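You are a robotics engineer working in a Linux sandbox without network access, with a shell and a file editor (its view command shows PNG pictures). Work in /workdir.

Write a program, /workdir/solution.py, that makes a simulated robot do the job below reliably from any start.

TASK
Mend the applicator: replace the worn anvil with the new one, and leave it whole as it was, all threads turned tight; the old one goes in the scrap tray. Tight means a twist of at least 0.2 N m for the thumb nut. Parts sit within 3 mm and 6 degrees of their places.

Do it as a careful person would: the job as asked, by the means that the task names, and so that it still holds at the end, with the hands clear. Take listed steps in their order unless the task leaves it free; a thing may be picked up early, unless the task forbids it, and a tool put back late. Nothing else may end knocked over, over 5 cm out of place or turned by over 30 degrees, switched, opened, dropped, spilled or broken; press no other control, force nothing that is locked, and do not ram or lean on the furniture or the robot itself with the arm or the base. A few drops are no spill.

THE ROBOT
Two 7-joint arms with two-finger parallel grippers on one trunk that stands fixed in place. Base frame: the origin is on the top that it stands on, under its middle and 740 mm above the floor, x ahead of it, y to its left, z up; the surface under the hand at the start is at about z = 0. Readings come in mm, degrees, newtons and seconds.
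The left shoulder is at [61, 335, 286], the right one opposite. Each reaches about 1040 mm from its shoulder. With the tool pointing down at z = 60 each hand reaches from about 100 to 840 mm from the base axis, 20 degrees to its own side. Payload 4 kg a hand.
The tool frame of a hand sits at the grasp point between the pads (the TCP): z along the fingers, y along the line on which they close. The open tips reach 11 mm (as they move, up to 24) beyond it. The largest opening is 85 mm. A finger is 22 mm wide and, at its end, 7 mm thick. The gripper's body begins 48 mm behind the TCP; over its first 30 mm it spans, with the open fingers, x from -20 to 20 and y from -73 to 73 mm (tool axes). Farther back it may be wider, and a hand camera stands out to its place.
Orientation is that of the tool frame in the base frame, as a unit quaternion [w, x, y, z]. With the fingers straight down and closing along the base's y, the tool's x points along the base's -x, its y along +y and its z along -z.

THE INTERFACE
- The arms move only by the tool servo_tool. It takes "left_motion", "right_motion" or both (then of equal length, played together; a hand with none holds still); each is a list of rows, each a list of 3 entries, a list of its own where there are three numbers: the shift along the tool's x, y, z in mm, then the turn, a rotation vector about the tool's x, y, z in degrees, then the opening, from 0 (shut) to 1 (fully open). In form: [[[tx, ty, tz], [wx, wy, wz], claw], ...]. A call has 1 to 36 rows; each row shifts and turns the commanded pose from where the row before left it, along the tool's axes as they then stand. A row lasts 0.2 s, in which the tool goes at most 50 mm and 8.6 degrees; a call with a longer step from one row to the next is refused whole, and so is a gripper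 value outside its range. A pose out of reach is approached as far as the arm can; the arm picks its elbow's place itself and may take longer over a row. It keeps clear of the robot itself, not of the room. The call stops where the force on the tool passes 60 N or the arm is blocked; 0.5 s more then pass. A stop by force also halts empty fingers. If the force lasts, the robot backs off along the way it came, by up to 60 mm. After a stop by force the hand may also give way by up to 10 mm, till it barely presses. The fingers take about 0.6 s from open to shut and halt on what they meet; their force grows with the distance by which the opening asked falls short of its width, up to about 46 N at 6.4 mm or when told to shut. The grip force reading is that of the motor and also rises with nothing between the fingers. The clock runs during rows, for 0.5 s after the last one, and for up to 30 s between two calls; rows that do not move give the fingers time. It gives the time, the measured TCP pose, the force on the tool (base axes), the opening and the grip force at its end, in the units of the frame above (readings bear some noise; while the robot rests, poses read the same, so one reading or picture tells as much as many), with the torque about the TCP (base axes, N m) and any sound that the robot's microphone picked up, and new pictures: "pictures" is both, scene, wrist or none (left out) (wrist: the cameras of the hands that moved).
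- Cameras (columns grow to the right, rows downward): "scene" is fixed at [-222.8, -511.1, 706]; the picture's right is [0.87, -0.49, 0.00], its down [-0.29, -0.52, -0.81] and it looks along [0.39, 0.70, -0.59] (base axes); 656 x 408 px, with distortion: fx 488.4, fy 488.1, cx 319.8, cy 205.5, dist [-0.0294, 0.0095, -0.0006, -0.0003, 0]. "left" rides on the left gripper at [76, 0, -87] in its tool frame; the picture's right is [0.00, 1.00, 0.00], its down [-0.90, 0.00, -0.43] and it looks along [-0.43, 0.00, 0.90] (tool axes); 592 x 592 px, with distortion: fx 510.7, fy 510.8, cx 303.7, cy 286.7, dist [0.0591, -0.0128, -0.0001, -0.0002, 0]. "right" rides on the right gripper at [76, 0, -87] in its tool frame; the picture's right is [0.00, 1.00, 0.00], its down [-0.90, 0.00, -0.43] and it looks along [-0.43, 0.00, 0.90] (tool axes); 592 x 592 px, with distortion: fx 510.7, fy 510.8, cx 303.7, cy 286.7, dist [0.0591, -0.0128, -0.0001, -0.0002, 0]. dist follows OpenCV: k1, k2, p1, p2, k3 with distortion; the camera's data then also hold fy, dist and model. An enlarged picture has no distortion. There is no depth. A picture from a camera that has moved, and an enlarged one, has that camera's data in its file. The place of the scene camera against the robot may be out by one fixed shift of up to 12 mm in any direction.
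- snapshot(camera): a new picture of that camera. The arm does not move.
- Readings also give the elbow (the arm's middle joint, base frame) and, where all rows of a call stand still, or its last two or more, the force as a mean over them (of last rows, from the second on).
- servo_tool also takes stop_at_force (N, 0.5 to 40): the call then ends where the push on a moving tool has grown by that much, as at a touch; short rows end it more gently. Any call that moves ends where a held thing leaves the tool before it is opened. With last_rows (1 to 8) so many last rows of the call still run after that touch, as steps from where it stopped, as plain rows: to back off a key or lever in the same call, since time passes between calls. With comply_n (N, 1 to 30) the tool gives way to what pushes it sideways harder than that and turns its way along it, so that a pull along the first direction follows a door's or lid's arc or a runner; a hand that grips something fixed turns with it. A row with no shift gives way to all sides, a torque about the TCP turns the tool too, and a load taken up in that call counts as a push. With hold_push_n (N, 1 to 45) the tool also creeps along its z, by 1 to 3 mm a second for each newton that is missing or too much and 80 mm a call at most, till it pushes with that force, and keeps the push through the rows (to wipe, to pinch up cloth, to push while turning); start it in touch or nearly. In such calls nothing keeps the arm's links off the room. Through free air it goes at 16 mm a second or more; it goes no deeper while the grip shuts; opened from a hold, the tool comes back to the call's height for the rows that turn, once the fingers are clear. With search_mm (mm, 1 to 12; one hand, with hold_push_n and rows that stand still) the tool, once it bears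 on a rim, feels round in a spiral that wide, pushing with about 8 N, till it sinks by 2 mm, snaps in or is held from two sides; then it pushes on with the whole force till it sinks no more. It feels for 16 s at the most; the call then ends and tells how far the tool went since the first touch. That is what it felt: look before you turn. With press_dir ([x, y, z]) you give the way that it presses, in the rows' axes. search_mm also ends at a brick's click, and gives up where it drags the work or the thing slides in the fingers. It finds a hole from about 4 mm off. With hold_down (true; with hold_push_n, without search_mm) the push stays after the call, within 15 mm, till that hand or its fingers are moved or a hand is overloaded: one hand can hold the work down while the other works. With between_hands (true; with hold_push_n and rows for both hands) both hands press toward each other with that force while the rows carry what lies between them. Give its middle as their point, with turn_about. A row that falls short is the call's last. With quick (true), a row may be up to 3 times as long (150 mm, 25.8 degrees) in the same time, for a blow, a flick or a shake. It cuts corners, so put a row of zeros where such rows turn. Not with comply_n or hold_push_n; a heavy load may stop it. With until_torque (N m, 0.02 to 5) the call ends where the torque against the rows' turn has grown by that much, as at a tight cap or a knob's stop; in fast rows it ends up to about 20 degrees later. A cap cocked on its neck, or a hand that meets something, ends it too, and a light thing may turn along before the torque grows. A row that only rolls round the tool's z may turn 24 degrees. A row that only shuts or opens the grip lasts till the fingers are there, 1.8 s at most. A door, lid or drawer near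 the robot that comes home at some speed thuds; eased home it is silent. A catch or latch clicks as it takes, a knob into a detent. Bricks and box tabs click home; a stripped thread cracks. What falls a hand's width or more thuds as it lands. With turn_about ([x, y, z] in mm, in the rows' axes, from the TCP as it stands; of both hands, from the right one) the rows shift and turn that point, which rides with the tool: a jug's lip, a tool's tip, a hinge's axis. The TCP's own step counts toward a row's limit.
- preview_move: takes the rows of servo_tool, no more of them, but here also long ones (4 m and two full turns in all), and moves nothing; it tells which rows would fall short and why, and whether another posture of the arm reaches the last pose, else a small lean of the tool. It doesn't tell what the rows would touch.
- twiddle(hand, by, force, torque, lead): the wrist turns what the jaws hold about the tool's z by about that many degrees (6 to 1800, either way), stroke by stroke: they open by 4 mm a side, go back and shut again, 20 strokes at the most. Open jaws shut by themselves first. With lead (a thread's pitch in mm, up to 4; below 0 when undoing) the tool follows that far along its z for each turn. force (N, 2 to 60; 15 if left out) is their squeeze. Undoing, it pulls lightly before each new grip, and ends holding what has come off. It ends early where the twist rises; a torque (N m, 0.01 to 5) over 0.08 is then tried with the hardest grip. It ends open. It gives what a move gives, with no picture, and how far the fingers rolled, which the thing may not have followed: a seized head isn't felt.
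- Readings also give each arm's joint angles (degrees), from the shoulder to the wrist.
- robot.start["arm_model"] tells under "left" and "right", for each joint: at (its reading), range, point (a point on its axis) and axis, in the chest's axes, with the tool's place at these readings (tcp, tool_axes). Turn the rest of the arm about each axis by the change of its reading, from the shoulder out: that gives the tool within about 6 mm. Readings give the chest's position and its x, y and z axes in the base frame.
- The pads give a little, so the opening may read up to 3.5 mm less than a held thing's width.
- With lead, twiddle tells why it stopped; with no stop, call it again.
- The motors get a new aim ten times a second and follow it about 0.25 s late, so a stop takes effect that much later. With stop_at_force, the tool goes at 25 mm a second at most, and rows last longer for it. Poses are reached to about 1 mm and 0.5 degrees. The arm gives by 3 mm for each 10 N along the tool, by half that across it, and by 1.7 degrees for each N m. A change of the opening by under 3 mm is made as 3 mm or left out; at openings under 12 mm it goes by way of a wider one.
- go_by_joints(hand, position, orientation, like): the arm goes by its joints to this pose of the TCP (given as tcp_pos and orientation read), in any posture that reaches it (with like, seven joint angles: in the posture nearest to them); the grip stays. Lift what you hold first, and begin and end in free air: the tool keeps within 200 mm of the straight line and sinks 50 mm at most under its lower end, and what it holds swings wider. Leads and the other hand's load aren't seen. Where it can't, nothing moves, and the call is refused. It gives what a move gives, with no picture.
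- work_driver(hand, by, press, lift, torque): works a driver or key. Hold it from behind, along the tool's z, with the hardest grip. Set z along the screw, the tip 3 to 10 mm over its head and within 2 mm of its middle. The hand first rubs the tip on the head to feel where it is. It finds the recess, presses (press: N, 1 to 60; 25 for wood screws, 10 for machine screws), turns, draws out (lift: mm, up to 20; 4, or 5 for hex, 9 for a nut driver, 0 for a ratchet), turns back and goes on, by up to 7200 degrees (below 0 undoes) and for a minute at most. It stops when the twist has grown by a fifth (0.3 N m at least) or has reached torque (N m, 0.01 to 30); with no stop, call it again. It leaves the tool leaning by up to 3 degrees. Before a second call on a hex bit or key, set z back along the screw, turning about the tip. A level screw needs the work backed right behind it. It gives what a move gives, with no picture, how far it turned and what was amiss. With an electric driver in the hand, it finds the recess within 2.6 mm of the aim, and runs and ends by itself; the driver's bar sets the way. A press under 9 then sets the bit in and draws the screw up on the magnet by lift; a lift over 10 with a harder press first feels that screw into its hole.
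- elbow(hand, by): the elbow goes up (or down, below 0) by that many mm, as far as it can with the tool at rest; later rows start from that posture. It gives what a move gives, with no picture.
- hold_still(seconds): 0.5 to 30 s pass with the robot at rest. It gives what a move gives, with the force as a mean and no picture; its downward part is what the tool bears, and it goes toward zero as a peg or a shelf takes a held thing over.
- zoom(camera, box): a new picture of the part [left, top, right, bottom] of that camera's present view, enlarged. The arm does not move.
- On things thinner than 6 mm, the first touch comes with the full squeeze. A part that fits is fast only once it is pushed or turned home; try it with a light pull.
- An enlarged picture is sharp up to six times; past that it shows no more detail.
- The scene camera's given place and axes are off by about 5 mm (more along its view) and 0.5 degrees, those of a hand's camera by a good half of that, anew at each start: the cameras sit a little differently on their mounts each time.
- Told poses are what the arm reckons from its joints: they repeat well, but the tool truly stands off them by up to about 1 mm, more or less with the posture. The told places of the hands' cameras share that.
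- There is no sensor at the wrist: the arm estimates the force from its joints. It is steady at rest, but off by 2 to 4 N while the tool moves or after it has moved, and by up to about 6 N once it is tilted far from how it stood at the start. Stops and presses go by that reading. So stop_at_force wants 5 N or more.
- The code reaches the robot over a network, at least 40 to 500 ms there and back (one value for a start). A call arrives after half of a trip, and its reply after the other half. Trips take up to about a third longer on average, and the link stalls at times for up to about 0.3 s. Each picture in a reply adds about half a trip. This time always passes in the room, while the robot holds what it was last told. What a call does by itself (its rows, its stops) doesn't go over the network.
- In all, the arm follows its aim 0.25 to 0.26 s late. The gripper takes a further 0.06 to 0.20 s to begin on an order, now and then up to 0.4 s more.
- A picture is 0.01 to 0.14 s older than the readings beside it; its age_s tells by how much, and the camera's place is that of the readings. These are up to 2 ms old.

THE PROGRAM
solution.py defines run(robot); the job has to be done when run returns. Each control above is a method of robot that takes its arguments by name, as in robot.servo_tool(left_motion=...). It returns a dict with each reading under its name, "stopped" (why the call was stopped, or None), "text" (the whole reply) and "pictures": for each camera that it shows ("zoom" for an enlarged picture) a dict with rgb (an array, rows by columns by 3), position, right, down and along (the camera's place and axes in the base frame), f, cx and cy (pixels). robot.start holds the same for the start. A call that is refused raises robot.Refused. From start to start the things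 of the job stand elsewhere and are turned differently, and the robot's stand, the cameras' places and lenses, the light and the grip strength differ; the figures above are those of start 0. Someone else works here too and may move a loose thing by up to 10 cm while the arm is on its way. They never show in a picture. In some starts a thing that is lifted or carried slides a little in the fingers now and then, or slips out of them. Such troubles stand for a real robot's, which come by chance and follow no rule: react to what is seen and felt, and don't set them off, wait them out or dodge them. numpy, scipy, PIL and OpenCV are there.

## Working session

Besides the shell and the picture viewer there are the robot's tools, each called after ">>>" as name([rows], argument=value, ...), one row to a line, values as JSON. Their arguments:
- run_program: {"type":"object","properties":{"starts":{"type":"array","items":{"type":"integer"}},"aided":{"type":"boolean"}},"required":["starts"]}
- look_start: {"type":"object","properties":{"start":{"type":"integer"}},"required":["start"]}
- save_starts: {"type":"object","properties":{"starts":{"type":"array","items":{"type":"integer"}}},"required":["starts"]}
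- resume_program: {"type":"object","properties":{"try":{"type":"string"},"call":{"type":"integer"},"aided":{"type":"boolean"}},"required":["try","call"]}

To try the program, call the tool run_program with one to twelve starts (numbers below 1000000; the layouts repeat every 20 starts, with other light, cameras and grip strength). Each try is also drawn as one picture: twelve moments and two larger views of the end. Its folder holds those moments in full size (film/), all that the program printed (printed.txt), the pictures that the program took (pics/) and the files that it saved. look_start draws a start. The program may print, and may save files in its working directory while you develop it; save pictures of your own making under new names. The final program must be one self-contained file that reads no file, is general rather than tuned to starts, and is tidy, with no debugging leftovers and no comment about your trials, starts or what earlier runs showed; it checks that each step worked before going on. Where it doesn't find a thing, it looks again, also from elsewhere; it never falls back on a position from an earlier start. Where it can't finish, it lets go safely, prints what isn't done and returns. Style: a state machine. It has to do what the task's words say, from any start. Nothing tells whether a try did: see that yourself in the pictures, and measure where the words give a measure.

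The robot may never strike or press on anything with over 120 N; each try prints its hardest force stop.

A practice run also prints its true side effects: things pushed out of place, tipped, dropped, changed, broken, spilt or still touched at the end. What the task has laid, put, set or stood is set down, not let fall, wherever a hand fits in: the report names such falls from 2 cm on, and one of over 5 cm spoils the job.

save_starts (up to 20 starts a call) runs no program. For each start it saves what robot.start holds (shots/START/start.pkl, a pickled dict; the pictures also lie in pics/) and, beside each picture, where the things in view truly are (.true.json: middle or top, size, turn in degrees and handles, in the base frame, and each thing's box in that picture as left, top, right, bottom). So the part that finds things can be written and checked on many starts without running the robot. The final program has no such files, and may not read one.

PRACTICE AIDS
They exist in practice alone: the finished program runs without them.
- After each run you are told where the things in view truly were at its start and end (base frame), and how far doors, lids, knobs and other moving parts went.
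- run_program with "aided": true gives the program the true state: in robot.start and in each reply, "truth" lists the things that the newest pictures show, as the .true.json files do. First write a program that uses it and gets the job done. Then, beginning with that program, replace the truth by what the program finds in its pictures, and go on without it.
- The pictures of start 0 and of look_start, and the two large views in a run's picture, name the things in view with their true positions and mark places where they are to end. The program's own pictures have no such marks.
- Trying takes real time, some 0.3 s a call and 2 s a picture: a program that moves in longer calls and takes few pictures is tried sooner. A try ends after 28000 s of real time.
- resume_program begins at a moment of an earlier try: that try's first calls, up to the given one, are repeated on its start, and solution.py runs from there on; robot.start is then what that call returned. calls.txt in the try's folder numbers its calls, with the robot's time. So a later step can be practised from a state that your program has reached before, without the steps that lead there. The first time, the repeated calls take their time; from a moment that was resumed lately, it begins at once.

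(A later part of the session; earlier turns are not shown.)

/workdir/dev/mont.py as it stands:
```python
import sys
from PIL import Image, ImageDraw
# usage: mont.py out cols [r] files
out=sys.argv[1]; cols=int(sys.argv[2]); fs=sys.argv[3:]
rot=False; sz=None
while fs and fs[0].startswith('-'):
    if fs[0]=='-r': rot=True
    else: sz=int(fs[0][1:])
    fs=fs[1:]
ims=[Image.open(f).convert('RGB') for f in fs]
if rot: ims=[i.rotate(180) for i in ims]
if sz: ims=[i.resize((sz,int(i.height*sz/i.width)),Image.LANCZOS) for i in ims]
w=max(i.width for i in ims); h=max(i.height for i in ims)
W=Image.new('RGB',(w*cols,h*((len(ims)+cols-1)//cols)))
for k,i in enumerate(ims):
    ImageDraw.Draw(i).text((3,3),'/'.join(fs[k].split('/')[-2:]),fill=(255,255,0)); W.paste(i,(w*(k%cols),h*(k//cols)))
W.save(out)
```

```bash
cd /workdir && R=runs/003_start0; head -32 $R/printed.txt; python3 dev/mont.py pics/a.png 2 -r $R/z1_zoom.png $R/z2_zoom.png $R/z3_zoom.png $R/z5_zoom.png;  python3 dev/mont.py pics/b.png 3 -r -440 $R/m?_right.png $R/fing80_right.png $R/fing30_right.png $R/fing0_right.png
```

```text
go right [250. 100. 330.] -> [249.4  99.5 330.5] ang 0.1 F [0.7, 0.1, 0.8] w 85.2 0.0 j [64.9, 22.0, -1.9, 74.6, 0.8, 83.4, 113.3] stop None t 1.4
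raw [[0, 0, 0], [0, 0, 0], 1] 1 [250.3, 99.8, 330.5] [0.0, 0.0, 1.0, 0.0] [0.7, 0.1, 0.8] 85.2 2.3
raw [[0, 0, 0], [0, 0, 0], 1] 1 [250.3, 99.7, 330.5] [0.0, 0.0, 1.0, 0.0] [0.8, 0.1, 0.8] 85.2 3.2
raw [[0, 0, 0], [0, 0, 0], 1] 4 [250.3, 99.7, 330.5] [0.0, 0.0, 1.0, 0.0] [0.8, 0.2, 0.8] 85.2 4.6
raw [[0.3, 0, 0], [0, 0, 0], 1] 1 [249.3, 100.0, 330.7] [0.0, 0.001, 1.0, 0.0] [0.6, -0.5, 0.6] 85.2 5.5
raw [[0.3, 0, 0], [0, 0, 0], 1] 1 [249.4, 100.0, 330.6] [0.0, 0.0, 1.0, 0.0] [0.7, -0.5, 0.7] 85.2 6.4
raw [[0.3, 0, 0], [0, 0, 0], 1] 1 [249.4, 100.0, 330.6] [0.0, 0.0, 1.0, 0.0] [0.7, -0.5, 0.7] 85.2 7.3
raw [[0.3, 0, 0], [0, 0, 0], 1] 1 [249.4, 100.0, 330.6] [0.0, 0.0, 1.0, 0.0] [0.7, -0.5, 0.7] 85.2 8.2
raw [[-0.3, 0, 0], [0, 0, 0], 1] 1 [249.4, 100.0, 330.6] [0.0, 0.0, 1.0, 0.0] [0.7, -0.4, 0.7] 85.2 9.1
raw [[-0.3, 0, 0], [0, 0, 0], 1] 1 [249.4, 100.0, 330.6] [0.0, 0.0, 1.0, 0.0] [0.7, -0.5, 0.7] 85.2 9.9
raw [[-0.3, 0, 0], [0, 0, 0], 1] 1 [249.4, 100.0, 330.6] [0.0, 0.0, 1.0, 0.0] [0.7, -0.4, 0.7] 85.2 10.8
raw [[-0.3, 0, 0], [0, 0, 0], 1] 1 [249.4, 100.0, 330.6] [0.0, 0.0, 1.0, 0.0] [0.7, -0.4, 0.7] 85.2 11.7
raw [[0, 1, 0], [0, 0, 0], 1] 1 [249.7, 101.0, 330.6] [0.0, 0.0, 1.0, 0.0] [0.8, -0.7, 0.7] 85.2 12.6
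raw [[0, 1, 0], [0, 0, 0], 1] 1 [250.4, 101.9, 330.3] [0.0, 0.0, 1.0, 0.0] [0.1, 0.4, 0.7] 85.2 13.5
raw [[0, 1, 0], [0, 0, 0], 1] 1 [249.8, 103.3, 330.2] [0.0, 0.0, 1.0, 0.0] [0.6, -0.2, 1.1] 85.2 14.4
raw [[0, -1, 0], [0, 0, 0], 1] 1 [250.4, 101.7, 330.3] [0.0, 0.0, 1.0, 0.0] [0.4, 0.0, 0.2] 85.2 15.2
raw [[0, -1, 0], [0, 0, 0], 1] 1 [249.7, 100.9, 330.2] [0.0, 0.0, 1.0, 0.0] [0.8, -0.1, 2.2] 85.2 16.1
raw [[0, -1, 0], [0, 0, 0], 1] 1 [250.3, 99.3, 330.2] [0.0, 0.0, 1.0, 0.0] [-0.4, 0.9, 0.9] 85.2 17.0
raw [[0, 0, 40], [0, 0, 0], 1] 2 [249.5, 100.2, 250.2] [0.0, 0.0, 1.0, 0.0] [-0.6, -1.1, 0.5] 85.2 18.1
raw [[0, 0, 0], [0, 0, 0], 1] 1 [249.6, 100.0, 250.6] [0.0, 0.0, 1.0, 0.0] [-0.6, -0.9, 0.4] 85.2 19.0
raw [[0, 0, 0], [0, 0, 0], 1] 1 [249.6, 100.0, 250.5] [0.0, 0.0, 1.0, 0.0] [-0.5, -1.0, 0.3] 85.2 19.8
raw [[0, 0, -40], [0, 0, 0], 1] 2 [250.1, 100.0, 330.4] [0.0, 0.001, 1.0, 0.001] [0.5, -0.3, -0.6] 85.2 20.9
raw [[0, 0, 0], [0, 0, 0], 1] 1 [250.2, 99.9, 330.2] [0.0, 0.0, 1.0, 0.0] [0.3, -0.2, 0.3] 85.2 21.8
raw [[0, 0, 0], [0, 0, 0], 1] 1 [250.2, 99.8, 330.2] [0.0, 0.0, 1.0, 0.0] [0.3, -0.2, 0.4] 85.2 22.7
raw [[0, 0, 0], [0, 0, 0], 0.8] 1 [250.2, 99.8, 330.2] [0.0, 0.0, 1.0, 0.0] [0.3, -0.2, 0.3] 68.4 23.8
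raw [[0, 0, 0], [0, 0, 0], 0.6] 1 [250.2, 99.8, 330.1] [0.0, 0.0, 1.0, 0.0] [0.3, -0.3, 0.3] 51.2 25.2
raw [[0, 0, 0], [0, 0, 0], 0.4] 1 [250.2, 99.8, 330.1] [0.0, 0.0, 1.0, 0.0] [0.3, -0.2, 0.3] 34.4 26.7
raw [[0, 0, 0], [0, 0, 0], 0.3] 1 [250.2, 99.8, 330.1] [0.0, 0.0, 1.0, 0.0] [0.4, -0.3, 0.2] 25.2 28.1
raw [[0, 0, 0], [0, 0, 0], 0.2] 1 [250.2, 99.8, 330.1] [0.0, 0.0, 1.0, 0.0] [0.3, -0.3, 0.2] 17.2 29.5
raw [[0, 0, 0], [0, 0, 0], 0.1] 1 [250.2, 99.8, 330.0] [0.0, 0.0, 1.0, 0.0] [0.3, -0.3, 0.2] 8.8 30.9
raw [[0, 0, 0], [0, 0, 0], 0] 1 [250.2, 99.8, 330.0] [0.0, 0.0, 1.0, 0.0] [0.3, -0.3, 0.2] 0.0 32.3
raw [[0, 0, 0], [0, 0, 0], 1] 1 [250.1, 99.6, 330.4] [0.0, 0.0, 1.0, 0.0] [0.2, -1.0, 0.5] 84.8 34.0
```

View /workdir/pics/a.png

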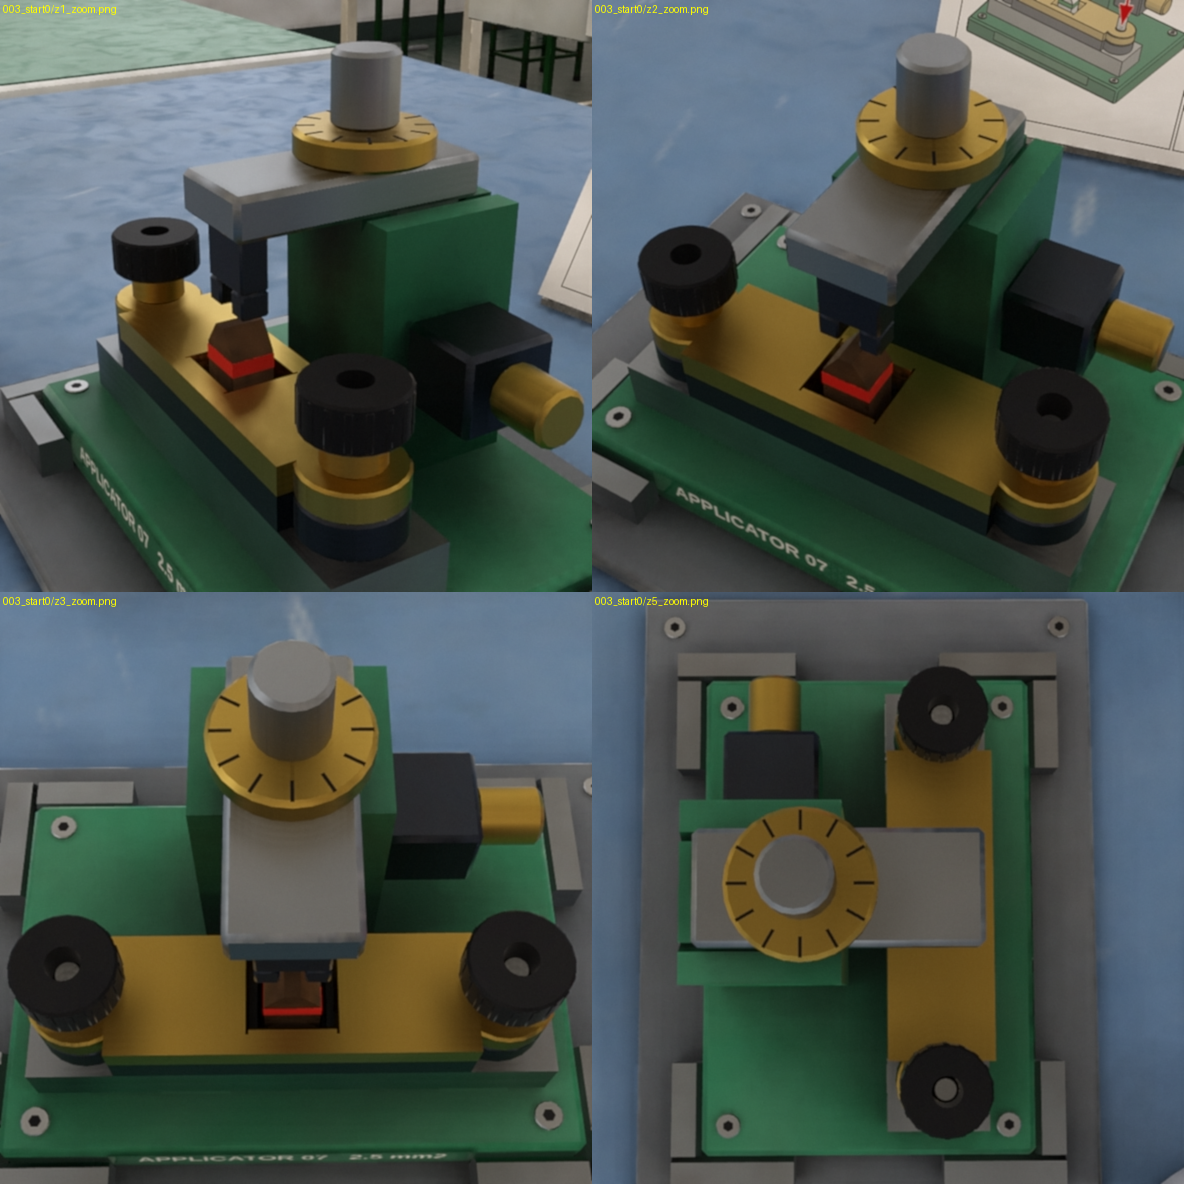

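View /workdir/pics/b.png

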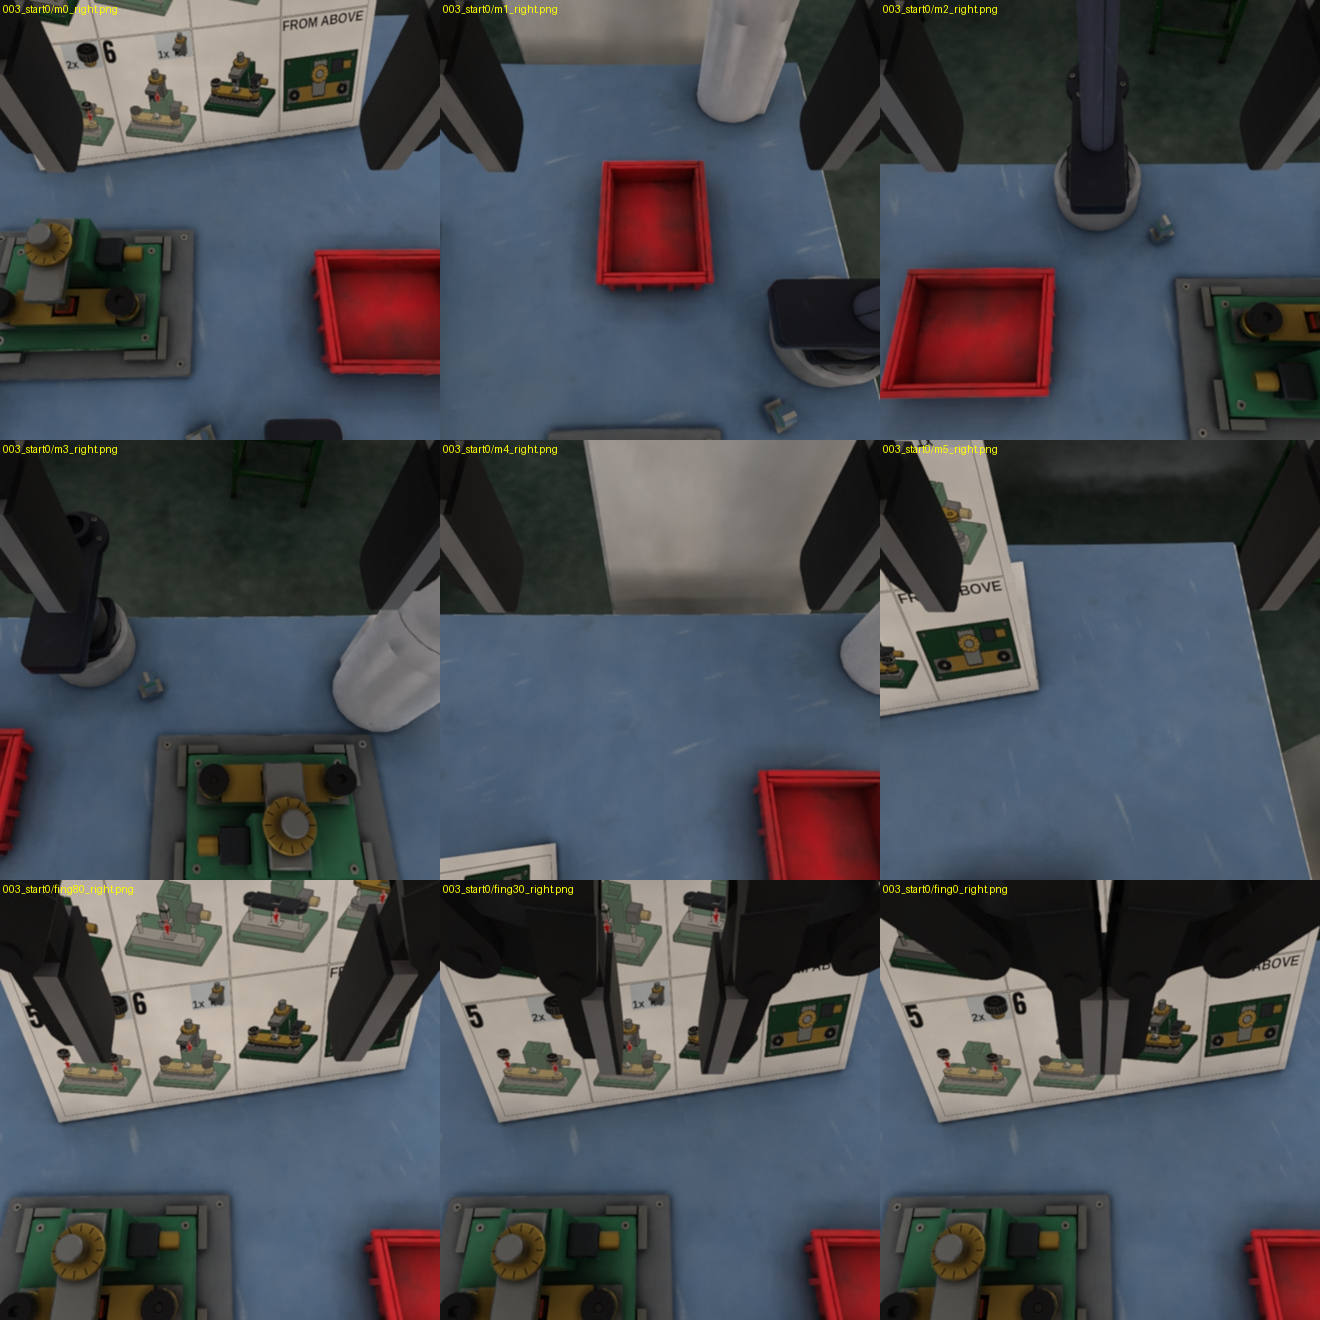

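```bash
cd /workdir && cat > dev/tri.py <<'EOF'
import pickle, numpy as np
def cam(f):
    r=pickle.load(open(f,'rb')); p=list(r['pictures'].values())[0]; return p
def ray(p,u,v,rot=True):
    if rot: u=591-u; v=591-v
    d=p['right']*(u-p['cx'])/p['f']+p['down']*(v-p['cy'])/p['f']+p['along']; return p['position'],d/np.linalg.norm(d)
def tri(obs):
    A=np.zeros((3,3)); b=np.zeros(3); rs=[ray(*o) for o in obs]
    for o,d in rs:
        M=np.eye(3)-np.outer(d,d); A+=M; b+=M@o
    x=np.linalg.solve(A,b); return np.round(x,1),[round(float(np.linalg.norm(np.cross(x-o,d))),1) for o,d in rs]
def onz(p,u,v,z,rot=True):
    o,d=ray(p,u,v,rot); return np.round(o+d*(z-o[2])/d[2],1)
EOF
python3 - <<'EOF'
import sys; sys.path.insert(0,'/workdir/dev')
from tri import *
R='/workdir/runs/003_start0/'
a,b,c,d=[cam(R+f'z{i}.pkl') for i in (1,2,3,5)]
B=lambda u,v:(b,u-592,v); C=lambda u,v:(c,u,v-592); D=lambda u,v:(d,u-592,v-592); A=lambda u,v:(a,u,v)
print('nutL',tri([A(155,230),B(685,254),C(64,961),D(946,1089)]))
print('nutR',tri([A(355,379),B(1054,406),C(519,956),D(942,710)]))
print('shank',tri([A(366,49),B(933,52),C(292,672),D(794,874)]))
print('screw FL',tri([A(77,386),B(618,417),C(34,1121),D(1009,1125)]))
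print('screw FR',tri([C(548,1115),D(1002,707)]))
print('screw BL',tri([C(63,827),D(728,1126)]))
print('screw BR',tri([B(1168,390),D(732,707)]))
print('tower FR top',tri([A(385,227),B(992,233),C(396,815),D(841,799)]))
print('tower BR top',tri([A(518,203),B(1062,150),C(387,666),D(680,799)]))
print('box top FR',tri([A(500,347),B(1090,318),C(476,838),D(816,732)]))
print('box top BR',tri([A(551,336),B(1122,262),C(472,754),D(725,732)]))
print('cyl end',tri([A(561,419),B(1165,345),D(774,677)]))
print('head FR top',tri([A(238,200),B(890,279),C(362,944),D(984,830)]))
print('head FR bot',tri([A(240,240),B(888,304),C(362,958)]))
print('head BR top',tri([A(477,156),B(1023,116),C(352,657),D(693,830)]))
print('guide FR top',tri([A(276,466),B(992,488),C(481,1053),D(991,750)]))
print('block FR top',tri([A(335,586),B(1073,566),C(557,1071)]))
EOF
```

```text
nutL (array([167.4, 254.7,  74.6]), [2.2, 1.5, 2.2, 3.7])
nutR (array([167.8, 143.4,  75.1]), [2.0, 2.1, 1.9, 4.2])
shank (array([206.4, 199.1, 135.1]), [1.8, 1.6, 1.9, 4.1])
screw FL (array([142.5, 272. ,  18. ]), [2.9, 2.1, 2.8, 4.3])
screw FR (array([141.3, 127.1,  16.2]), [2.9, 2.9])
screw BL (array([237.2, 274.2,  14.3]), [2.6, 2.6])
screw BR (array([238.2, 128.1,  18.1]), [3.0, 3.0])
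tower FR top (array([196.3, 174.3,  95.5]), [2.4, 1.0, 2.5, 3.7])
tower BR top (array([240.7, 174. ,  94.2]), [2.1, 1.4, 1.9, 3.9])
box top FR (array([207.1, 147.8,  68.9]), [7.7, 1.0, 3.8, 5.6])
box top BR (array([232.4, 148.5,  67.6]), [1.7, 1.9, 2.6, 3.9])
cyl end (array([219.7, 129.4,  56.6]), [1.3, 1.8, 2.9])
head FR top (array([159.1, 184. , 105.7]), [3.4, 1.8, 2.6, 4.2])
head FR bot (array([159.3, 181.9,  97.3]), [2.2, 0.8, 2.2])
head BR top (array([234.5, 184.4, 105.7]), [1.7, 1.2, 2.3, 3.8])
guide FR top (array([151.1, 150.5,  54.2]), [2.2, 2.8, 2.9, 4.2])
block FR top (array([151.6, 124.9,  38.2]), [1.8, 1.7, 3.4])
```

```bash
cd /workdir && cat > dev/base.py <<'EOF'
import numpy as np, cv2, pickle, time
from scipy.spatial.transform import Rotation as Rot
np.set_printoptions(suppress=True, precision=2, linewidth=200)
def qR(q):
    return Rot.from_quat([q[1], q[2], q[3], q[0]]).as_matrix()
def Rq(R):
    x, y, z, w = Rot.from_matrix(R).as_quat()
    return [float(w), float(x), float(y), float(z)]
def Rz(a): return Rot.from_euler('z', a, degrees=True).as_matrix()
DOWN = np.diag([-1., 1, -1])
def down(yaw=0, lean=0):
    return Rz(yaw) @ DOWN @ Rot.from_euler('y', lean, degrees=True).as_matrix()

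class Bot:
    def __init__(s, robot):
        s.r = robot; s.last = robot.start; s.n = 0
        s.claw = {h: min(1, s.last[h + '_gripper_width'] / 85) for h in ('left', 'right')}
        s.cmd = {h: s.pose(h) for h in s.claw}
    def pose(s, h='right'):
        return np.array(s.last[h + '_tcp_pos']), qR(s.last[h + '_orientation'])
    def rows(s, h, p1, R1, claw=None, step=45, turn=8):
        p0, R0 = s.cmd[h]
        claw = s.claw[h] if claw is None else claw
        rv = Rot.from_matrix(R0.T @ R1).as_rotvec()
        n = max(1, int(np.ceil(max(np.linalg.norm(p1 - p0) / step, np.degrees(np.linalg.norm(rv)) / turn))))
        out = []; R = R0
        for i in range(n):
            out.append([list(map(float, R.T @ (p1 - p0) / n)), list(map(float, np.degrees(rv) / n)), float(claw)])
            R = R @ Rot.from_rotvec(rv / n).as_matrix()
        return out
    def show(s, tag, h='right'):
        q, Q = s.pose(h); L = s.last
        print(tag, q, 'yaw %.1f' % np.degrees(np.arctan2(-Q[1,0], -Q[0,0])), 'z', np.degrees(Q[:2,2]), 'F', L[h + '_wrist_force'], 'T', L[h + '_wrist_torque'], 'w', L[h + '_gripper_width'], L[h + '_finger_force'], 'j', np.round(L[h + '_joint angles']).astype(int), 'stop', L['stopped'], 't', L['time'])
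        extra = [l for l in L['text'].split('\n') if not l.startswith(('left_', 'right_', 'time', 'chest', 'right joints', 'left joints'))]
        if extra: print('   TEXT', extra)
    def go(s, p=None, R=None, claw=None, h='right', step=45, turn=8, **kw):
        p0, R0 = s.cmd[h]
        p = p0 if p is None else np.array(p, float); R = R0 if R is None else R
        rows = s.rows(h, p, R, claw, step, turn)
        if claw is not None: s.claw[h] = claw
        for i in range(0, len(rows), 36):
            s.last = s.r.servo_tool(**{h + '_motion': rows[i:i + 36]}, **kw)
            if s.last['stopped']: break
        q, Q = s.pose(h)
        s.cmd[h] = (p, R)
        if s.last['stopped'] or np.linalg.norm(q - p) > 4: s.cmd[h] = (q, Q)
        s.show(f'go {np.round(p,1)}', h)
        return s.last
    def by(s, d, h='right', **kw): return s.go(s.cmd[h][0] + np.array(d, float), h=h, **kw)
    def grip(s, w, h='right'): return s.go(claw=w / 85, h=h)
    def call(s, name, h='right', **kw):
        s.last = getattr(s.r, name)(**kw); s.cmd[h] = s.pose(h); s.show(f'{name} {kw}', h); return s.last
    def truth(s, *names):
        r = s.r.snapshot(camera='right')
        for t in r.get('truth', []):
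            if t['name'] in names: print('   TRUE', {k: v for k, v in t.items() if k != 'box'})
    def snap(s, name, cam='right'):
        r = s.r.snapshot(camera=cam); s.save(name, r); return r
    def zoom(s, name, box, cam='right'):
        r = s.r.zoom(camera=cam, box=[int(v) for v in box]); s.save(name, r); return r
    def zoomat(s, name, P, half, cam='right'):
        p, R = s.pose(cam); c = R.T @ (np.array(P, float) - p) - [76, 0, -87]
        z = c @ [-0.4314, 0, 0.9022]; u = 303.7 + 510.7 * c[1] / z; v = 286.7 + 510.7 * (c @ [-0.9022, 0, -0.4314]) / z
        k = min(295, max(50, 510 * half / z)); u = np.clip(u, k, 591 - k); v = np.clip(v, k, 591 - k)
        return s.zoom(name, [u - k, v - k, u + k, v + k], cam)
    def save(s, name, r):
        pickle.dump({**dict(r), 'last': {k: v for k, v in s.last.items() if k != 'pictures'}}, open(name + '.pkl', 'wb'))
        for c, p in r['pictures'].items():
            cv2.imwrite(f'{name}_{c}.png', p['rgb'][..., ::-1])
    def look_pose(s, target, dist, yaw, lean):
        R = down(yaw, lean)
        along = R @ np.array([-0.4314, 0, 0.9022])
        return np.array(target) - dist * along - R @ np.array([76, 0, -87.]), R
    def view(s, name, T, dist, yaw, lean, half):
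        p, R = s.look_pose(T, dist, yaw, lean)
        t = s.r.preview_move(right_motion=s.rows('right', p, R)[:36])['text']
        if 'every' not in t: print('SKIP', name, t); return
        s.go(p, R); s.go(); s.zoomat(name, T, half)
EOF
cat dev/base.py > solution.py; cat >> solution.py <<'EOF'
def run(robot):
    b = Bot(robot)
    b.go([207, 200, 300], down(0), claw=45/85)
    b.go([207, 200, 139])
    b.zoom('ram_pre', [100, 150, 500, 550])
    b.grip(0); b.zoom('ram_grip', [100, 150, 500, 550])
    b.by([0, 0, 20], step=10); b.by([0, 0, 60], step=15); b.truth('applicator ram')
    b.zoom('ram_up', [100, 150, 500, 550])
    b.by([0, 0, 30])
    b.go([250, -60, 250], step=30)
    b.go([330, -250, 200], step=30); b.call('hold_still', seconds=0.5)
    b.go([330, -250, 103], step=20)
    b.by([0, 0, -15], stop_at_force=6, step=3)
    b.truth('applicator ram')
    b.grip(50); b.by([0, 0, 80]); b.truth('applicator ram')
    for i, (yaw, lean) in enumerate([(0, 0), (-60, -20), (-90, -30), (-150, -30)]):
        b.view(f'ramv{i}', [325, -250, 50], 260, yaw, lean, 70)
    b.go([250, -60, 300], down(-90))
    b.go([168, 146, 200], down(0), claw=40/85)
    b.go([168, 146, 91]); b.zoom('nut_pre', [150, 200, 450, 500])
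    b.call('twiddle', hand='right', by=-720, force=30, lead=-1.0)
    b.truth('thumb nut'); b.zoom('nut_t1', [150, 200, 450, 500])
EOF
```

```text
(no output)
```

>>> run_program(starts=[0], aided=true)

```text
start 0: the program ran to its end; ended at 117 s after 42 calls; force stops 0; side effects: none; picture: runs/004_start0/film.png
truly, at the start (base frame, mm): anvil keeper middle [168.0, 200.0, 45.0], turned -90.0 degrees; terminal guide middle [168.0, 200.0, 54.0], turned -90.0 degrees; applicator ram middle [197.0, 200.0, 92.0], turned -90.0 degrees; thumb nut middle [168.0, 254.0, 68.0], turned -90.0 degrees; thumb nut middle [168.0, 146.0, 68.0], turned -90.0 degrees; worn anvil middle [168.0, 200.0, 50.0], turned -90.0 degrees; scrap tray top [170.0, -120.0, 6.0], turned -90.0 degrees; leaflet middle [485.0, 89.0, 133.0], turned -81.0 degrees; applicator frame middle [190.0, 200.0, 53.0], turned -90.0 degrees; scrap tray middle [170.0, -120.0, 20.0], turned -90.0 degrees
truly, at the end (base frame, mm): anvil keeper middle [168.0, 200.0, 45.0], turned -90.0 degrees; terminal guide middle [168.0, 200.0, 54.0], turned -90.0 degrees; thumb nut middle [168.0, 254.0, 68.0], turned -90.0 degrees; thumb nut middle [168.0, 146.0, 71.0], turned -90.0 degrees; worn anvil middle [168.0, 200.0, 50.0], turned -90.0 degrees; scrap tray top [170.0, -120.0, 6.0], turned -90.0 degrees; applicator frame middle [190.0, 200.0, 53.0], turned -90.0 degrees; scrap tray middle [170.0, -120.0, 20.0], turned -90.0 degrees; leaflet middle [485.0, 89.0, 133.0], turned -81.0 degrees
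.0, 74.0, 92.0], 'yaw': -90.0, 'tilt': 32, 'foot_top_z': [-27.0, 91.0]}
go [ 288.8 -250.   197.6] [ 288.2 -250.3  197.1] yaw -0.0 z [0.11 0.  ] F [0.4, 0.5, -0.7] T [-0.1, 0.04, 0.06] w 50.4 0.1 j [ 22   0   3 130   0  50 161] stop None t 26.5
go [ 288.8 -250.   197.6] [ 288.5 -250.2  197.1] yaw -0.0 z [0.23 0.  ] F [0.4, 0.8, 0.1] T [-0.16, 0.09, 0.03] w 50.4 0.1 j [ 22   0   3 130   0  50 161] stop None t 27.4
go [ 282.8 -176.9  176.3] [ 282.6 -177.6  176.2] yaw -60.2 z [ 10.08 -17.04] F [1.0, -1.0, -0.9] T [-0.12, 0.31, 0.24] w 50.4 0.0 j [ 57  12   2 126  23  54  50] stop None t 30.6
go [ 282.8 -176.9  176.3] [ 282.7 -177.4  175.9] yaw -60.0 z [ 10.1  -17.02] F [0.6, -0.2, -0.5] T [-0.18, 0.26, 0.24] w 50.4 0.1 j [ 57  12   2 126  23  53  50] stop None t 31.5
go [ 325.  -144.9  159.7] [ 324.5 -145.3  159.7] yaw -90.4 z [  0.15 -28.58] F [0.4, 0.7, 0.6] T [-0.14, 0.01, 0.0] w 50.4 0.0 j [ 57  30   7 106  16  69  31] stop None t 33.5
go [ 325.  -144.9  159.7] [ 324.5 -145.5  159.7] yaw -90.0 z [  0.16 -28.51] F [1.3, 0.4, 0.0] T [-0.14, 0.14, -0.09] w 50.4 0.1 j [ 57  30   7 106  16  69  31] stop None t 34.4
go [ 416.  -197.4  159.7] [ 415.8 -197.6  159.7] yaw -149.8 z [-24.82 -14.24] F [0.9, 1.8, 0.0] T [-0.18, 0.11, 0.12] w 50.4 0.1 j [35 41 20 84 -6 86 16] stop None t 37.1
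go [ 416.  -197.4  159.7] [ 415.7 -197.7  159.7] yaw -149.9 z [-24.73 -14.22] F [0.8, 1.7, 0.1] T [-0.17, 0.09, 0.12] w 50.4 0.0 j [35 41 20 84 -6 86 16] stop None t 38.0
go [250. -60. 300.] [248.8 -60.8 300. ] yaw -90.1 z [0.24 0.08] F [1.6, 0.0, 0.4] T [0.03, 0.38, 0.04] w 50.4 0.1 j [ 55   4   0 104   0  72  35] stop None t 40.9
go [168. 146. 200.] [168.4 145.1 200.4] yaw -0.0 z [0.11 0.34] F [-0.1, -0.7, 0.6] T [0.19, 0.12, 0.01] w 40.4 0.0 j [ 65  31 -18  87  10  63  94] stop None t 44.8
go [168. 146.  91.] [168.2 145.5  91. ] yaw -0.0 z [0. 0.] F [-0.1, 0.8, 0.1] T [-0.12, 0.0, 0.12] w 40.4 0.1 j [ 67  39 -15  95  13  47  92] stop None t 46.0
twiddle {'hand': 'right', 'by': -720, 'force': 30, 'lead': -1.0} [168.8 145.8  93.4] yaw -0.0 z [0.57 0.46] F [0.2, -0.1, 0.0] T [-0.1, 0.17, 0.16] w 38.8 0.0 j [ 56  43 -34  95  30  51  78] stop None t 116.8
   TEXT ['fingers rolled: -720.0', 'strokes: 6']
   TRUE {'name': 'thumb nut', 'centre': [168.0, 254.0, 68.0], 'size': [26.0, 26.0, 21.0], 'yaw': -90.0, 'tilt': 0, 'foot_top_z': [58.0, 79.0]}
   TRUE {'name': 'thumb nut', 'centre': [168.0, 146.0, 71.0], 'size': [26.0, 26.0, 21.0], 'yaw': -90.0, 'tilt': 0, 'foot_top_z': [60.0, 81.0]}
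```

```bash
cd /workdir && R=runs/004_start0; head -22 $R/printed.txt | cut -c1-260; cat $R/calls.txt | tr '\n' ';'; python3 dev/mont.py pics/a.png 3 -r -440 $R/ram_pre_zoom.png $R/ram_grip_zoom.png $R/ram_up_zoom.png $R/ramv?_zoom.png $R/nut_pre_zoom.png $R/nut_t1_zoom.png
```

```text
go [207. 200. 300.] [208.5 200.4 300.8] yaw -0.0 z [0.   0.11] F [0.8, 0.1, 0.8] T [-0.1, 0.35, 0.09] w 45.2 0.1 j [ 74  34   0  60   0  86 106] stop None t 2.6
go [207. 200. 139.] [207.4 200.6 139.8] yaw -0.0 z [0. 0.] F [0.2, -0.9, 0.3] T [0.04, 0.26, 0.08] w 45.2 0.2 j [ 74  41   0  78   0  61 105] stop None t 4.8
go [207. 200. 139.] [207.8 200.7 142.3] yaw -0.0 z [0.   0.23] F [0.1, -1.8, 4.5] T [-0.11, 0.38, 0.13] w 18.0 45.7 j [ 74  41   0  78   0  61 105] stop None t 6.7
go [207. 200. 159.] [207.2 200.3 158.9] yaw 0.0 z [ 0.34 -0.11] F [2.9, -1.1, -5.8] T [-0.03, 0.21, -0.04] w 18.0 45.6 j [ 74  40  -1  77   1  63 105] stop None t 8.8
go [207. 200. 219.] [207.1 200.5 218.8] yaw -0.0 z [0. 0.] F [-0.3, 0.5, -4.6] T [-0.12, -0.03, 0.13] w 18.0 45.9 j [ 74  37  -2  71   1  72 105] stop None t 11.1
   TRUE {'name': 'applicator ram', 'centre': [197.0, 200.0, 168.0], 'size': [38.0, 74.0, 92.0], 'yaw': -90.0, 'tilt': 2, 'foot_top_z': [121.0, 215.0]}
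go [207. 200. 249.] [206.8 200.7 249.1] yaw -0.0 z [-0.11  0.  ] F [0.3, -0.4, -4.6] T [0.09, 0.05, 0.16] w 18.0 45.0 j [ 74  36   0  67   0  77 106] stop None t 12.8
go [250. -60. 250.] [250.3 -60.  250.1] yaw -0.1 z [0.11 0.11] F [0.6, 0.5, -5.0] T [-0.12, 0.08, 0.0] w 18.0 45.3 j [ 54   7   0 110   0  63 125] stop None t 15.3
go [ 330. -250.  200.] [ 329.8 -250.2  200.1] yaw -0.0 z [0.11 0.  ] F [0.5, 0.4, -3.7] T [-0.05, 0.07, 0.0] w 18.0 45.8 j [ 30   4  14 124  -1  52 166] stop None t 17.8
hold_still {'seconds': 0.5} [ 329.8 -250.4  199.6] yaw -0.0 z [0.11 0.  ] F [0.3, 0.8, -3.8] T [-0.18, 0.01, -0.01] w 18.0 46.0 j [ 30   4  14 124  -1  51 166] stop None t 18.9
go [ 330. -250.  103.] [ 330.  -249.8  103.1] yaw -0.1 z [0. 0.] F [0.8, -0.5, -3.1] T [0.21, 0.23, 0.15] w 18.0 46.0 j [ 25  18  10 133  -6  30 171] stop None t 20.8
go [ 330. -250.   88.] [ 330.3 -249.2   96.7] yaw -0.0 z [-0.11  0.  ] F [0.2, -1.0, -1.6] T [0.03, 0.36, 0.29] w 18.0 46.1 j [ 20  19   5 133  -3  28 167] stop stopped in row 4 (right hand): the force on the tool changed by as much as was asked; the commanded
   TEXT ["stopped in row 4 (right hand): the force on the tool changed by as much as was asked; the commanded pose now lies on the row's line, as far along as the tool got"]
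   TRUE {'name': 'applicator ram', 'centre': [320.0, -249.0, 46.0], 'size': [38.0, 74.0, 92.0], 'yaw': -90.0, 'tilt': 2, 'foot_top_z': [-1.0, 93.0]}
go [ 330.3 -249.2   96.7] [ 330.5 -249.2   96.8] yaw -0.0 z [-0.11  0.  ] F [0.0, -1.1, 0.8] T [0.07, 0.15, 0.3] w 50.4 0.1 j [ 20  19   5 133  -3  28 167] stop None t 23.8
go [ 330.3 -249.2  176.7] [ 329.7 -249.7  177.2] yaw -0.0 z [0. 0.] F [0.2, 0.4, -0.3] T [-0.14, 0.19, 0.07] w 50.4 0.1 j [ 20   7   4 126  -1  46 165] stop None t 24.9
   TRUE {'name': 'applicator ram', 'centre': [299.0, -250.0, 32.0], 'size': [38.0, 74.0, 92.0], 'yaw': -90.0, 'tilt': 32, 'foot_top_z': [-27.0, 91.0]}
go [ 288.8 -250.   197.6] [ 288.2 -250.3  197.1] yaw -0.0 z [0.11 0.  ] F [0.4, 0.5, -0.7] T [-0.1, 0.04, 0.06] w 50.4 0.1 j [ 22   0   3 130   0  50 161] stop None t 26.5
go [ 288.8 -250.   197.6] [ 288.5 -250.2  197.1] yaw -0.0 z [0.23 0.  ] F [0.4, 0.8, 0.1] T [-0.16, 0.09, 0.03] w 50.4 0.1 j [ 22   0   3 130   0  50 161] stop None t 27.4
go [ 282.8 -176.9  176.3] [ 282.6 -177.6  176.2] yaw -60.2 z [ 10.08 -17.04] F [1.0, -1.0, -0.9] T [-0.12, 0.31, 0.24] w 50.4 0.0 j [ 57  12   2 126  23  54  50] stop None t 30.6
go [ 282.8 -176.9  176.3] [ 282.7 -177.4  175.9] yaw -60.0 z [ 10.1  -17.02] F [0.6, -0.2, -0.5] T [-0.18, 0.26, 0.24] w 50.4 0.1 j [ 57  12   2 126  23  53  50] stop None t 31.5
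go [ 325.  -144.9  159.7] [ 324.5 -145.3  159.7] yaw -90.4 z [  0.15 -28.58] F [0.4, 0.7, 0.6] T [-0.14, 0.01, 0.0] w 50.4 0.0 j [ 57  30   7 106  16  69  31] stop None t 33.5
1 2.6 s servo_tool;2 4.8 s servo_tool;3 5.2 s zoom;4 6.7 s servo_tool;5 6.9 s zoom;6 8.8 s servo_tool;7 11.1 s servo_tool;8 11.2 s snapshot;9 11.5 s zoom;10 12.8 s servo_tool;11 15.3 s servo_tool;12 17.8 s servo_tool;13 18.9 s hold_still;14 20.8 s servo_tool;15 22.3 s servo_tool;16 22.4 s snapshot;17 23.8 s servo_tool;18 24.9 s servo_tool;19 25.1 s snapshot;20 25.4 s preview_move;21 26.5 s servo_tool;22 27.4 s servo_tool;23 27.5 s zoom;24 27.8 s preview_move;25 30.6 s servo_tool;26 31.5 s servo_tool;27 31.7 s zoom;28 32.0 s preview_move;29 33.5 s servo_tool;30 34.4 s servo_tool;31 34.5 s zoom;32 34.9 s preview_move;33 37.1 s servo_tool;34 38.0 s servo_tool;35 38.2 s zoom;36 40.9 s servo_tool;37 44.8 s servo_tool;38 46.0 s servo_tool;39 46.2 s zoom;40 116.8 s twiddle;41 117.0 s snapshot;42 117.3 s zoom;
```

View /workdir/pics/a.png

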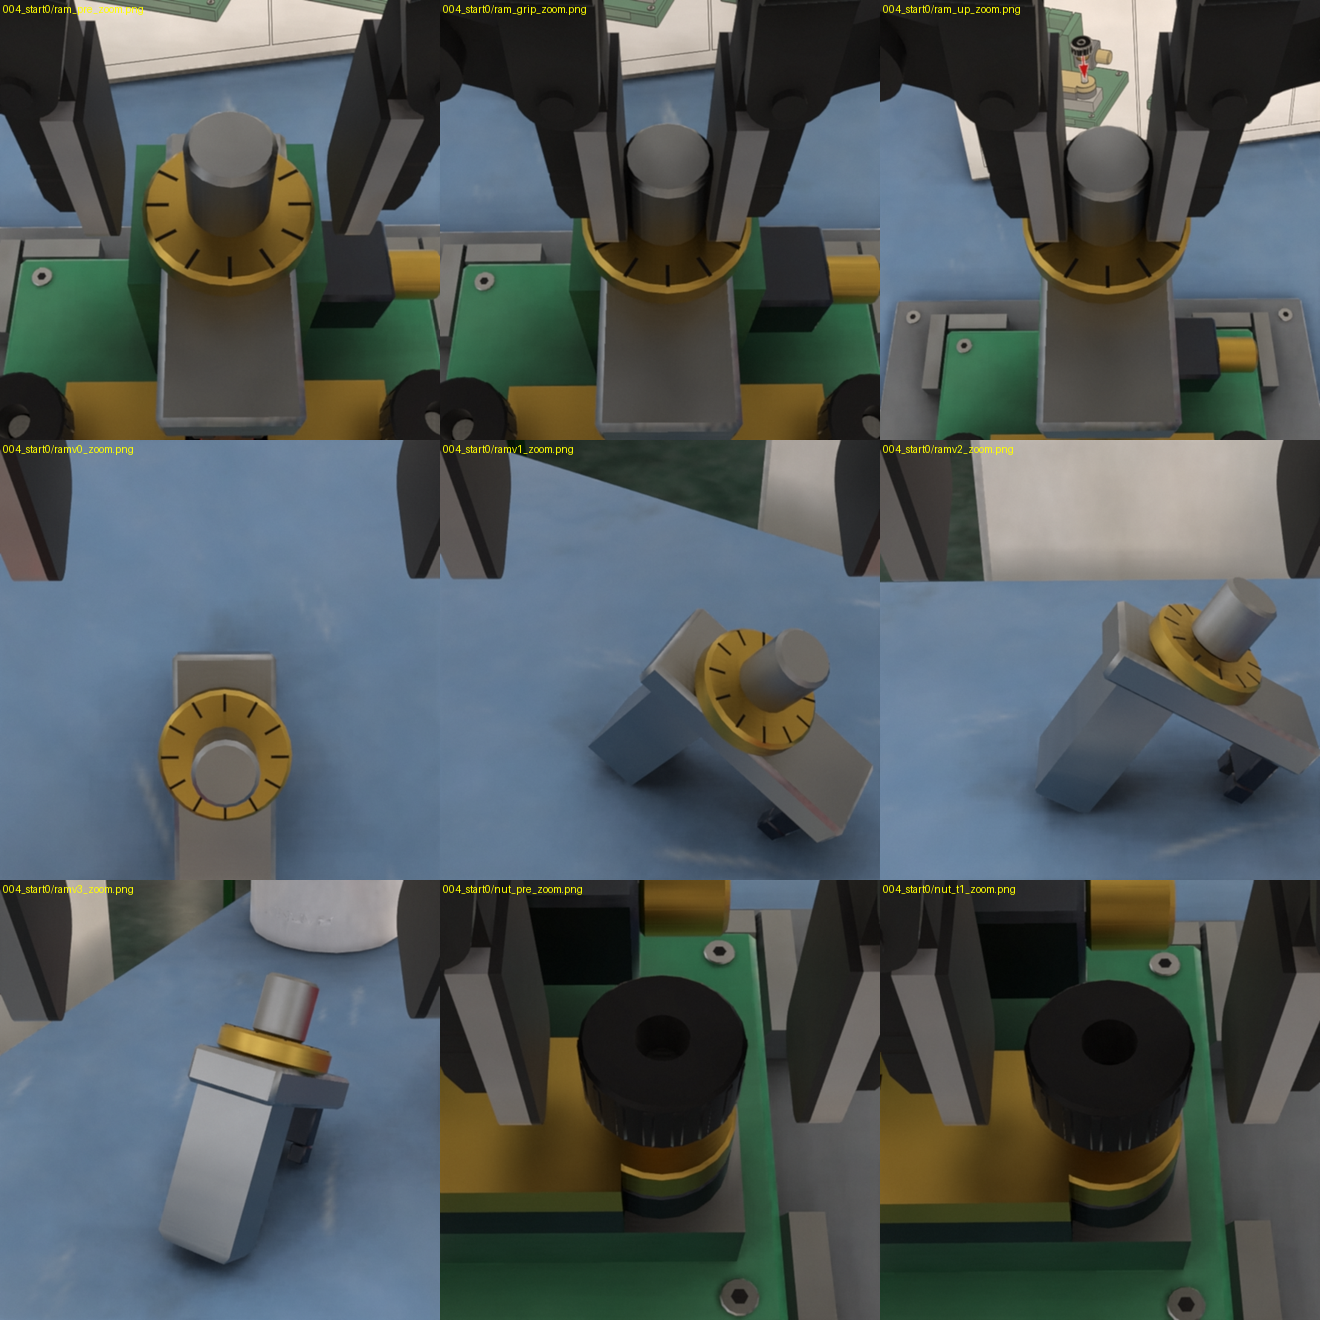

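```bash
cd /workdir && cat dev/base.py > solution.py; cat >> solution.py <<'EOF'
def run(robot):
    b = Bot(robot)
    r = b.call('twiddle', hand='right', by=-1800, force=30, lead=-1.25)
    b.truth('thumb nut'); b.zoom('nut_t2', [150, 200, 450, 500])
    for k in range(2):
        if r['right_finger_force'] > 5: break
        r = b.call('twiddle', hand='right', by=-1800, force=30, lead=-1.25)
        b.truth('thumb nut'); b.zoom(f'nut_t{3+k}', [150, 200, 450, 500])
    b.by([0, 0, 30], step=10); b.truth('thumb nut'); b.zoom('nut_up', [150, 150, 450, 450])
EOF
```

```text
(no output)
```

>>> resume_program(try="004_start0", call=40, aided=true)

```text
start 0: the program ran to its end; ended at 260 s after 9 calls; force stops 0; side effects: none; picture: runs/005_start0/film.png
truly, at the start (base frame, mm): anvil keeper middle [168.0, 200.0, 45.0], turned -90.0 degrees; terminal guide middle [168.0, 200.0, 54.0], turned -90.0 degrees; applicator ram middle [197.0, 200.0, 92.0], turned -90.0 degrees; thumb nut middle [168.0, 254.0, 68.0], turned -90.0 degrees; thumb nut middle [168.0, 146.0, 68.0], turned -90.0 degrees; worn anvil middle [168.0, 200.0, 50.0], turned -90.0 degrees; scrap tray top [170.0, -120.0, 6.0], turned -90.0 degrees; leaflet middle [485.0, 89.0, 133.0], turned -81.0 degrees; applicator frame middle [190.0, 200.0, 53.0], turned -90.0 degrees; scrap tray middle [170.0, -120.0, 20.0], turned -90.0 degrees
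truly, at the end (base frame, mm): new anvil middle [56.0, 75.0, 22.0], turned -68.0 degrees; anvil keeper middle [168.0, 200.0, 45.0], turned -90.0 degrees; terminal guide middle [168.0, 200.0, 54.0], turned -90.0 degrees; thumb nut middle [168.0, 254.0, 68.0], turned -90.0 degrees; thumb nut middle [168.0, 146.0, 76.0], turned 11.0 degrees; worn anvil middle [168.0, 200.0, 50.0], turned -90.0 degrees; scrap tray top [170.0, -120.0, 6.0], turned -90.0 degrees; applicator frame middle [190.0, 200.0, 53.0], turned -90.0 degrees; scrap tray middle [170.0, -120.0, 20.0], turned -90.0 degrees; leaflet middle [485.0, 89.0, 133.0], turned -81.0 degrees
twiddle {'hand': 'right', 'by': -1800, 'force': 30, 'lead': -1.25} [167.9 146.6  95.8] yaw 100.4 z [-0.35  0.29] F [0.3, -0.8, -0.1] T [0.09, 0.2, 0.01] w 38.8 0.0 j [ 43  55 -62  94  53  65 161] stop None t 189.4
   TEXT ['fingers rolled: -820.0', 'strokes: 6']
   TRUE {'name': 'thumb nut', 'centre': [168.0, 254.0, 68.0], 'size': [26.0, 26.0, 21.0], 'yaw': -90.0, 'tilt': 0, 'foot_top_z': [58.0, 79.0]}
   TRUE {'name': 'thumb nut', 'centre': [168.0, 146.0, 74.0], 'size': [26.0, 26.0, 21.0], 'yaw': 11.0, 'tilt': 0, 'foot_top_z': [63.0, 84.0]}
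twiddle {'hand': 'right', 'by': -1800, 'force': 30, 'lead': -1.25} [168.5 146.8 103.1] yaw 100.6 z [-0.12 -0.5 ] F [0.0, -0.8, -1.2] T [0.12, -0.01, 0.19] w 26.0 46.4 j [ 43  55 -64  93  53  67 161] stop it has come off its thread and is still held t 257.5
   TEXT ['fingers rolled: -720.0', 'strokes: 5', 'stopped: it has come off its thread and is still held']
   TRUE {'name': 'thumb nut', 'centre': [168.0, 254.0, 68.0], 'size': [26.0, 26.0, 21.0], 'yaw': -90.0, 'tilt': 0, 'foot_top_z': [58.0, 79.0]}
   TRUE {'name': 'thumb nut', 'centre': [169.0, 146.0, 81.0], 'size': [26.0, 26.0, 21.0], 'yaw': 11.0, 'tilt': 1, 'foot_top_z': [71.0, 92.0]}
go [168.5 146.8 133.1] [168.  146.7 133.6] yaw 100.6 z [-0.13 -0.34] F [-0.7, 0.9, -1.0] T [-0.11, 0.01, 0.09] w 38.8 0.0 j [ 42  53 -66  91  50  70 163] stop None t 259.5
   TRUE {'name': 'thumb nut', 'centre': [168.0, 254.0, 68.0], 'size': [26.0, 26.0, 21.0], 'yaw': -90.0, 'tilt': 0, 'foot_top_z': [58.0, 79.0]}
   TRUE {'name': 'thumb nut', 'centre': [168.0, 146.0, 76.0], 'size': [26.0, 26.0, 21.0], 'yaw': 11.0, 'tilt': 0, 'foot_top_z': [65.0, 86.0]}
```

```bash
cd /workdir; ls runs
```

```text
002_start0
003_start0
004_start0
005_start0
```

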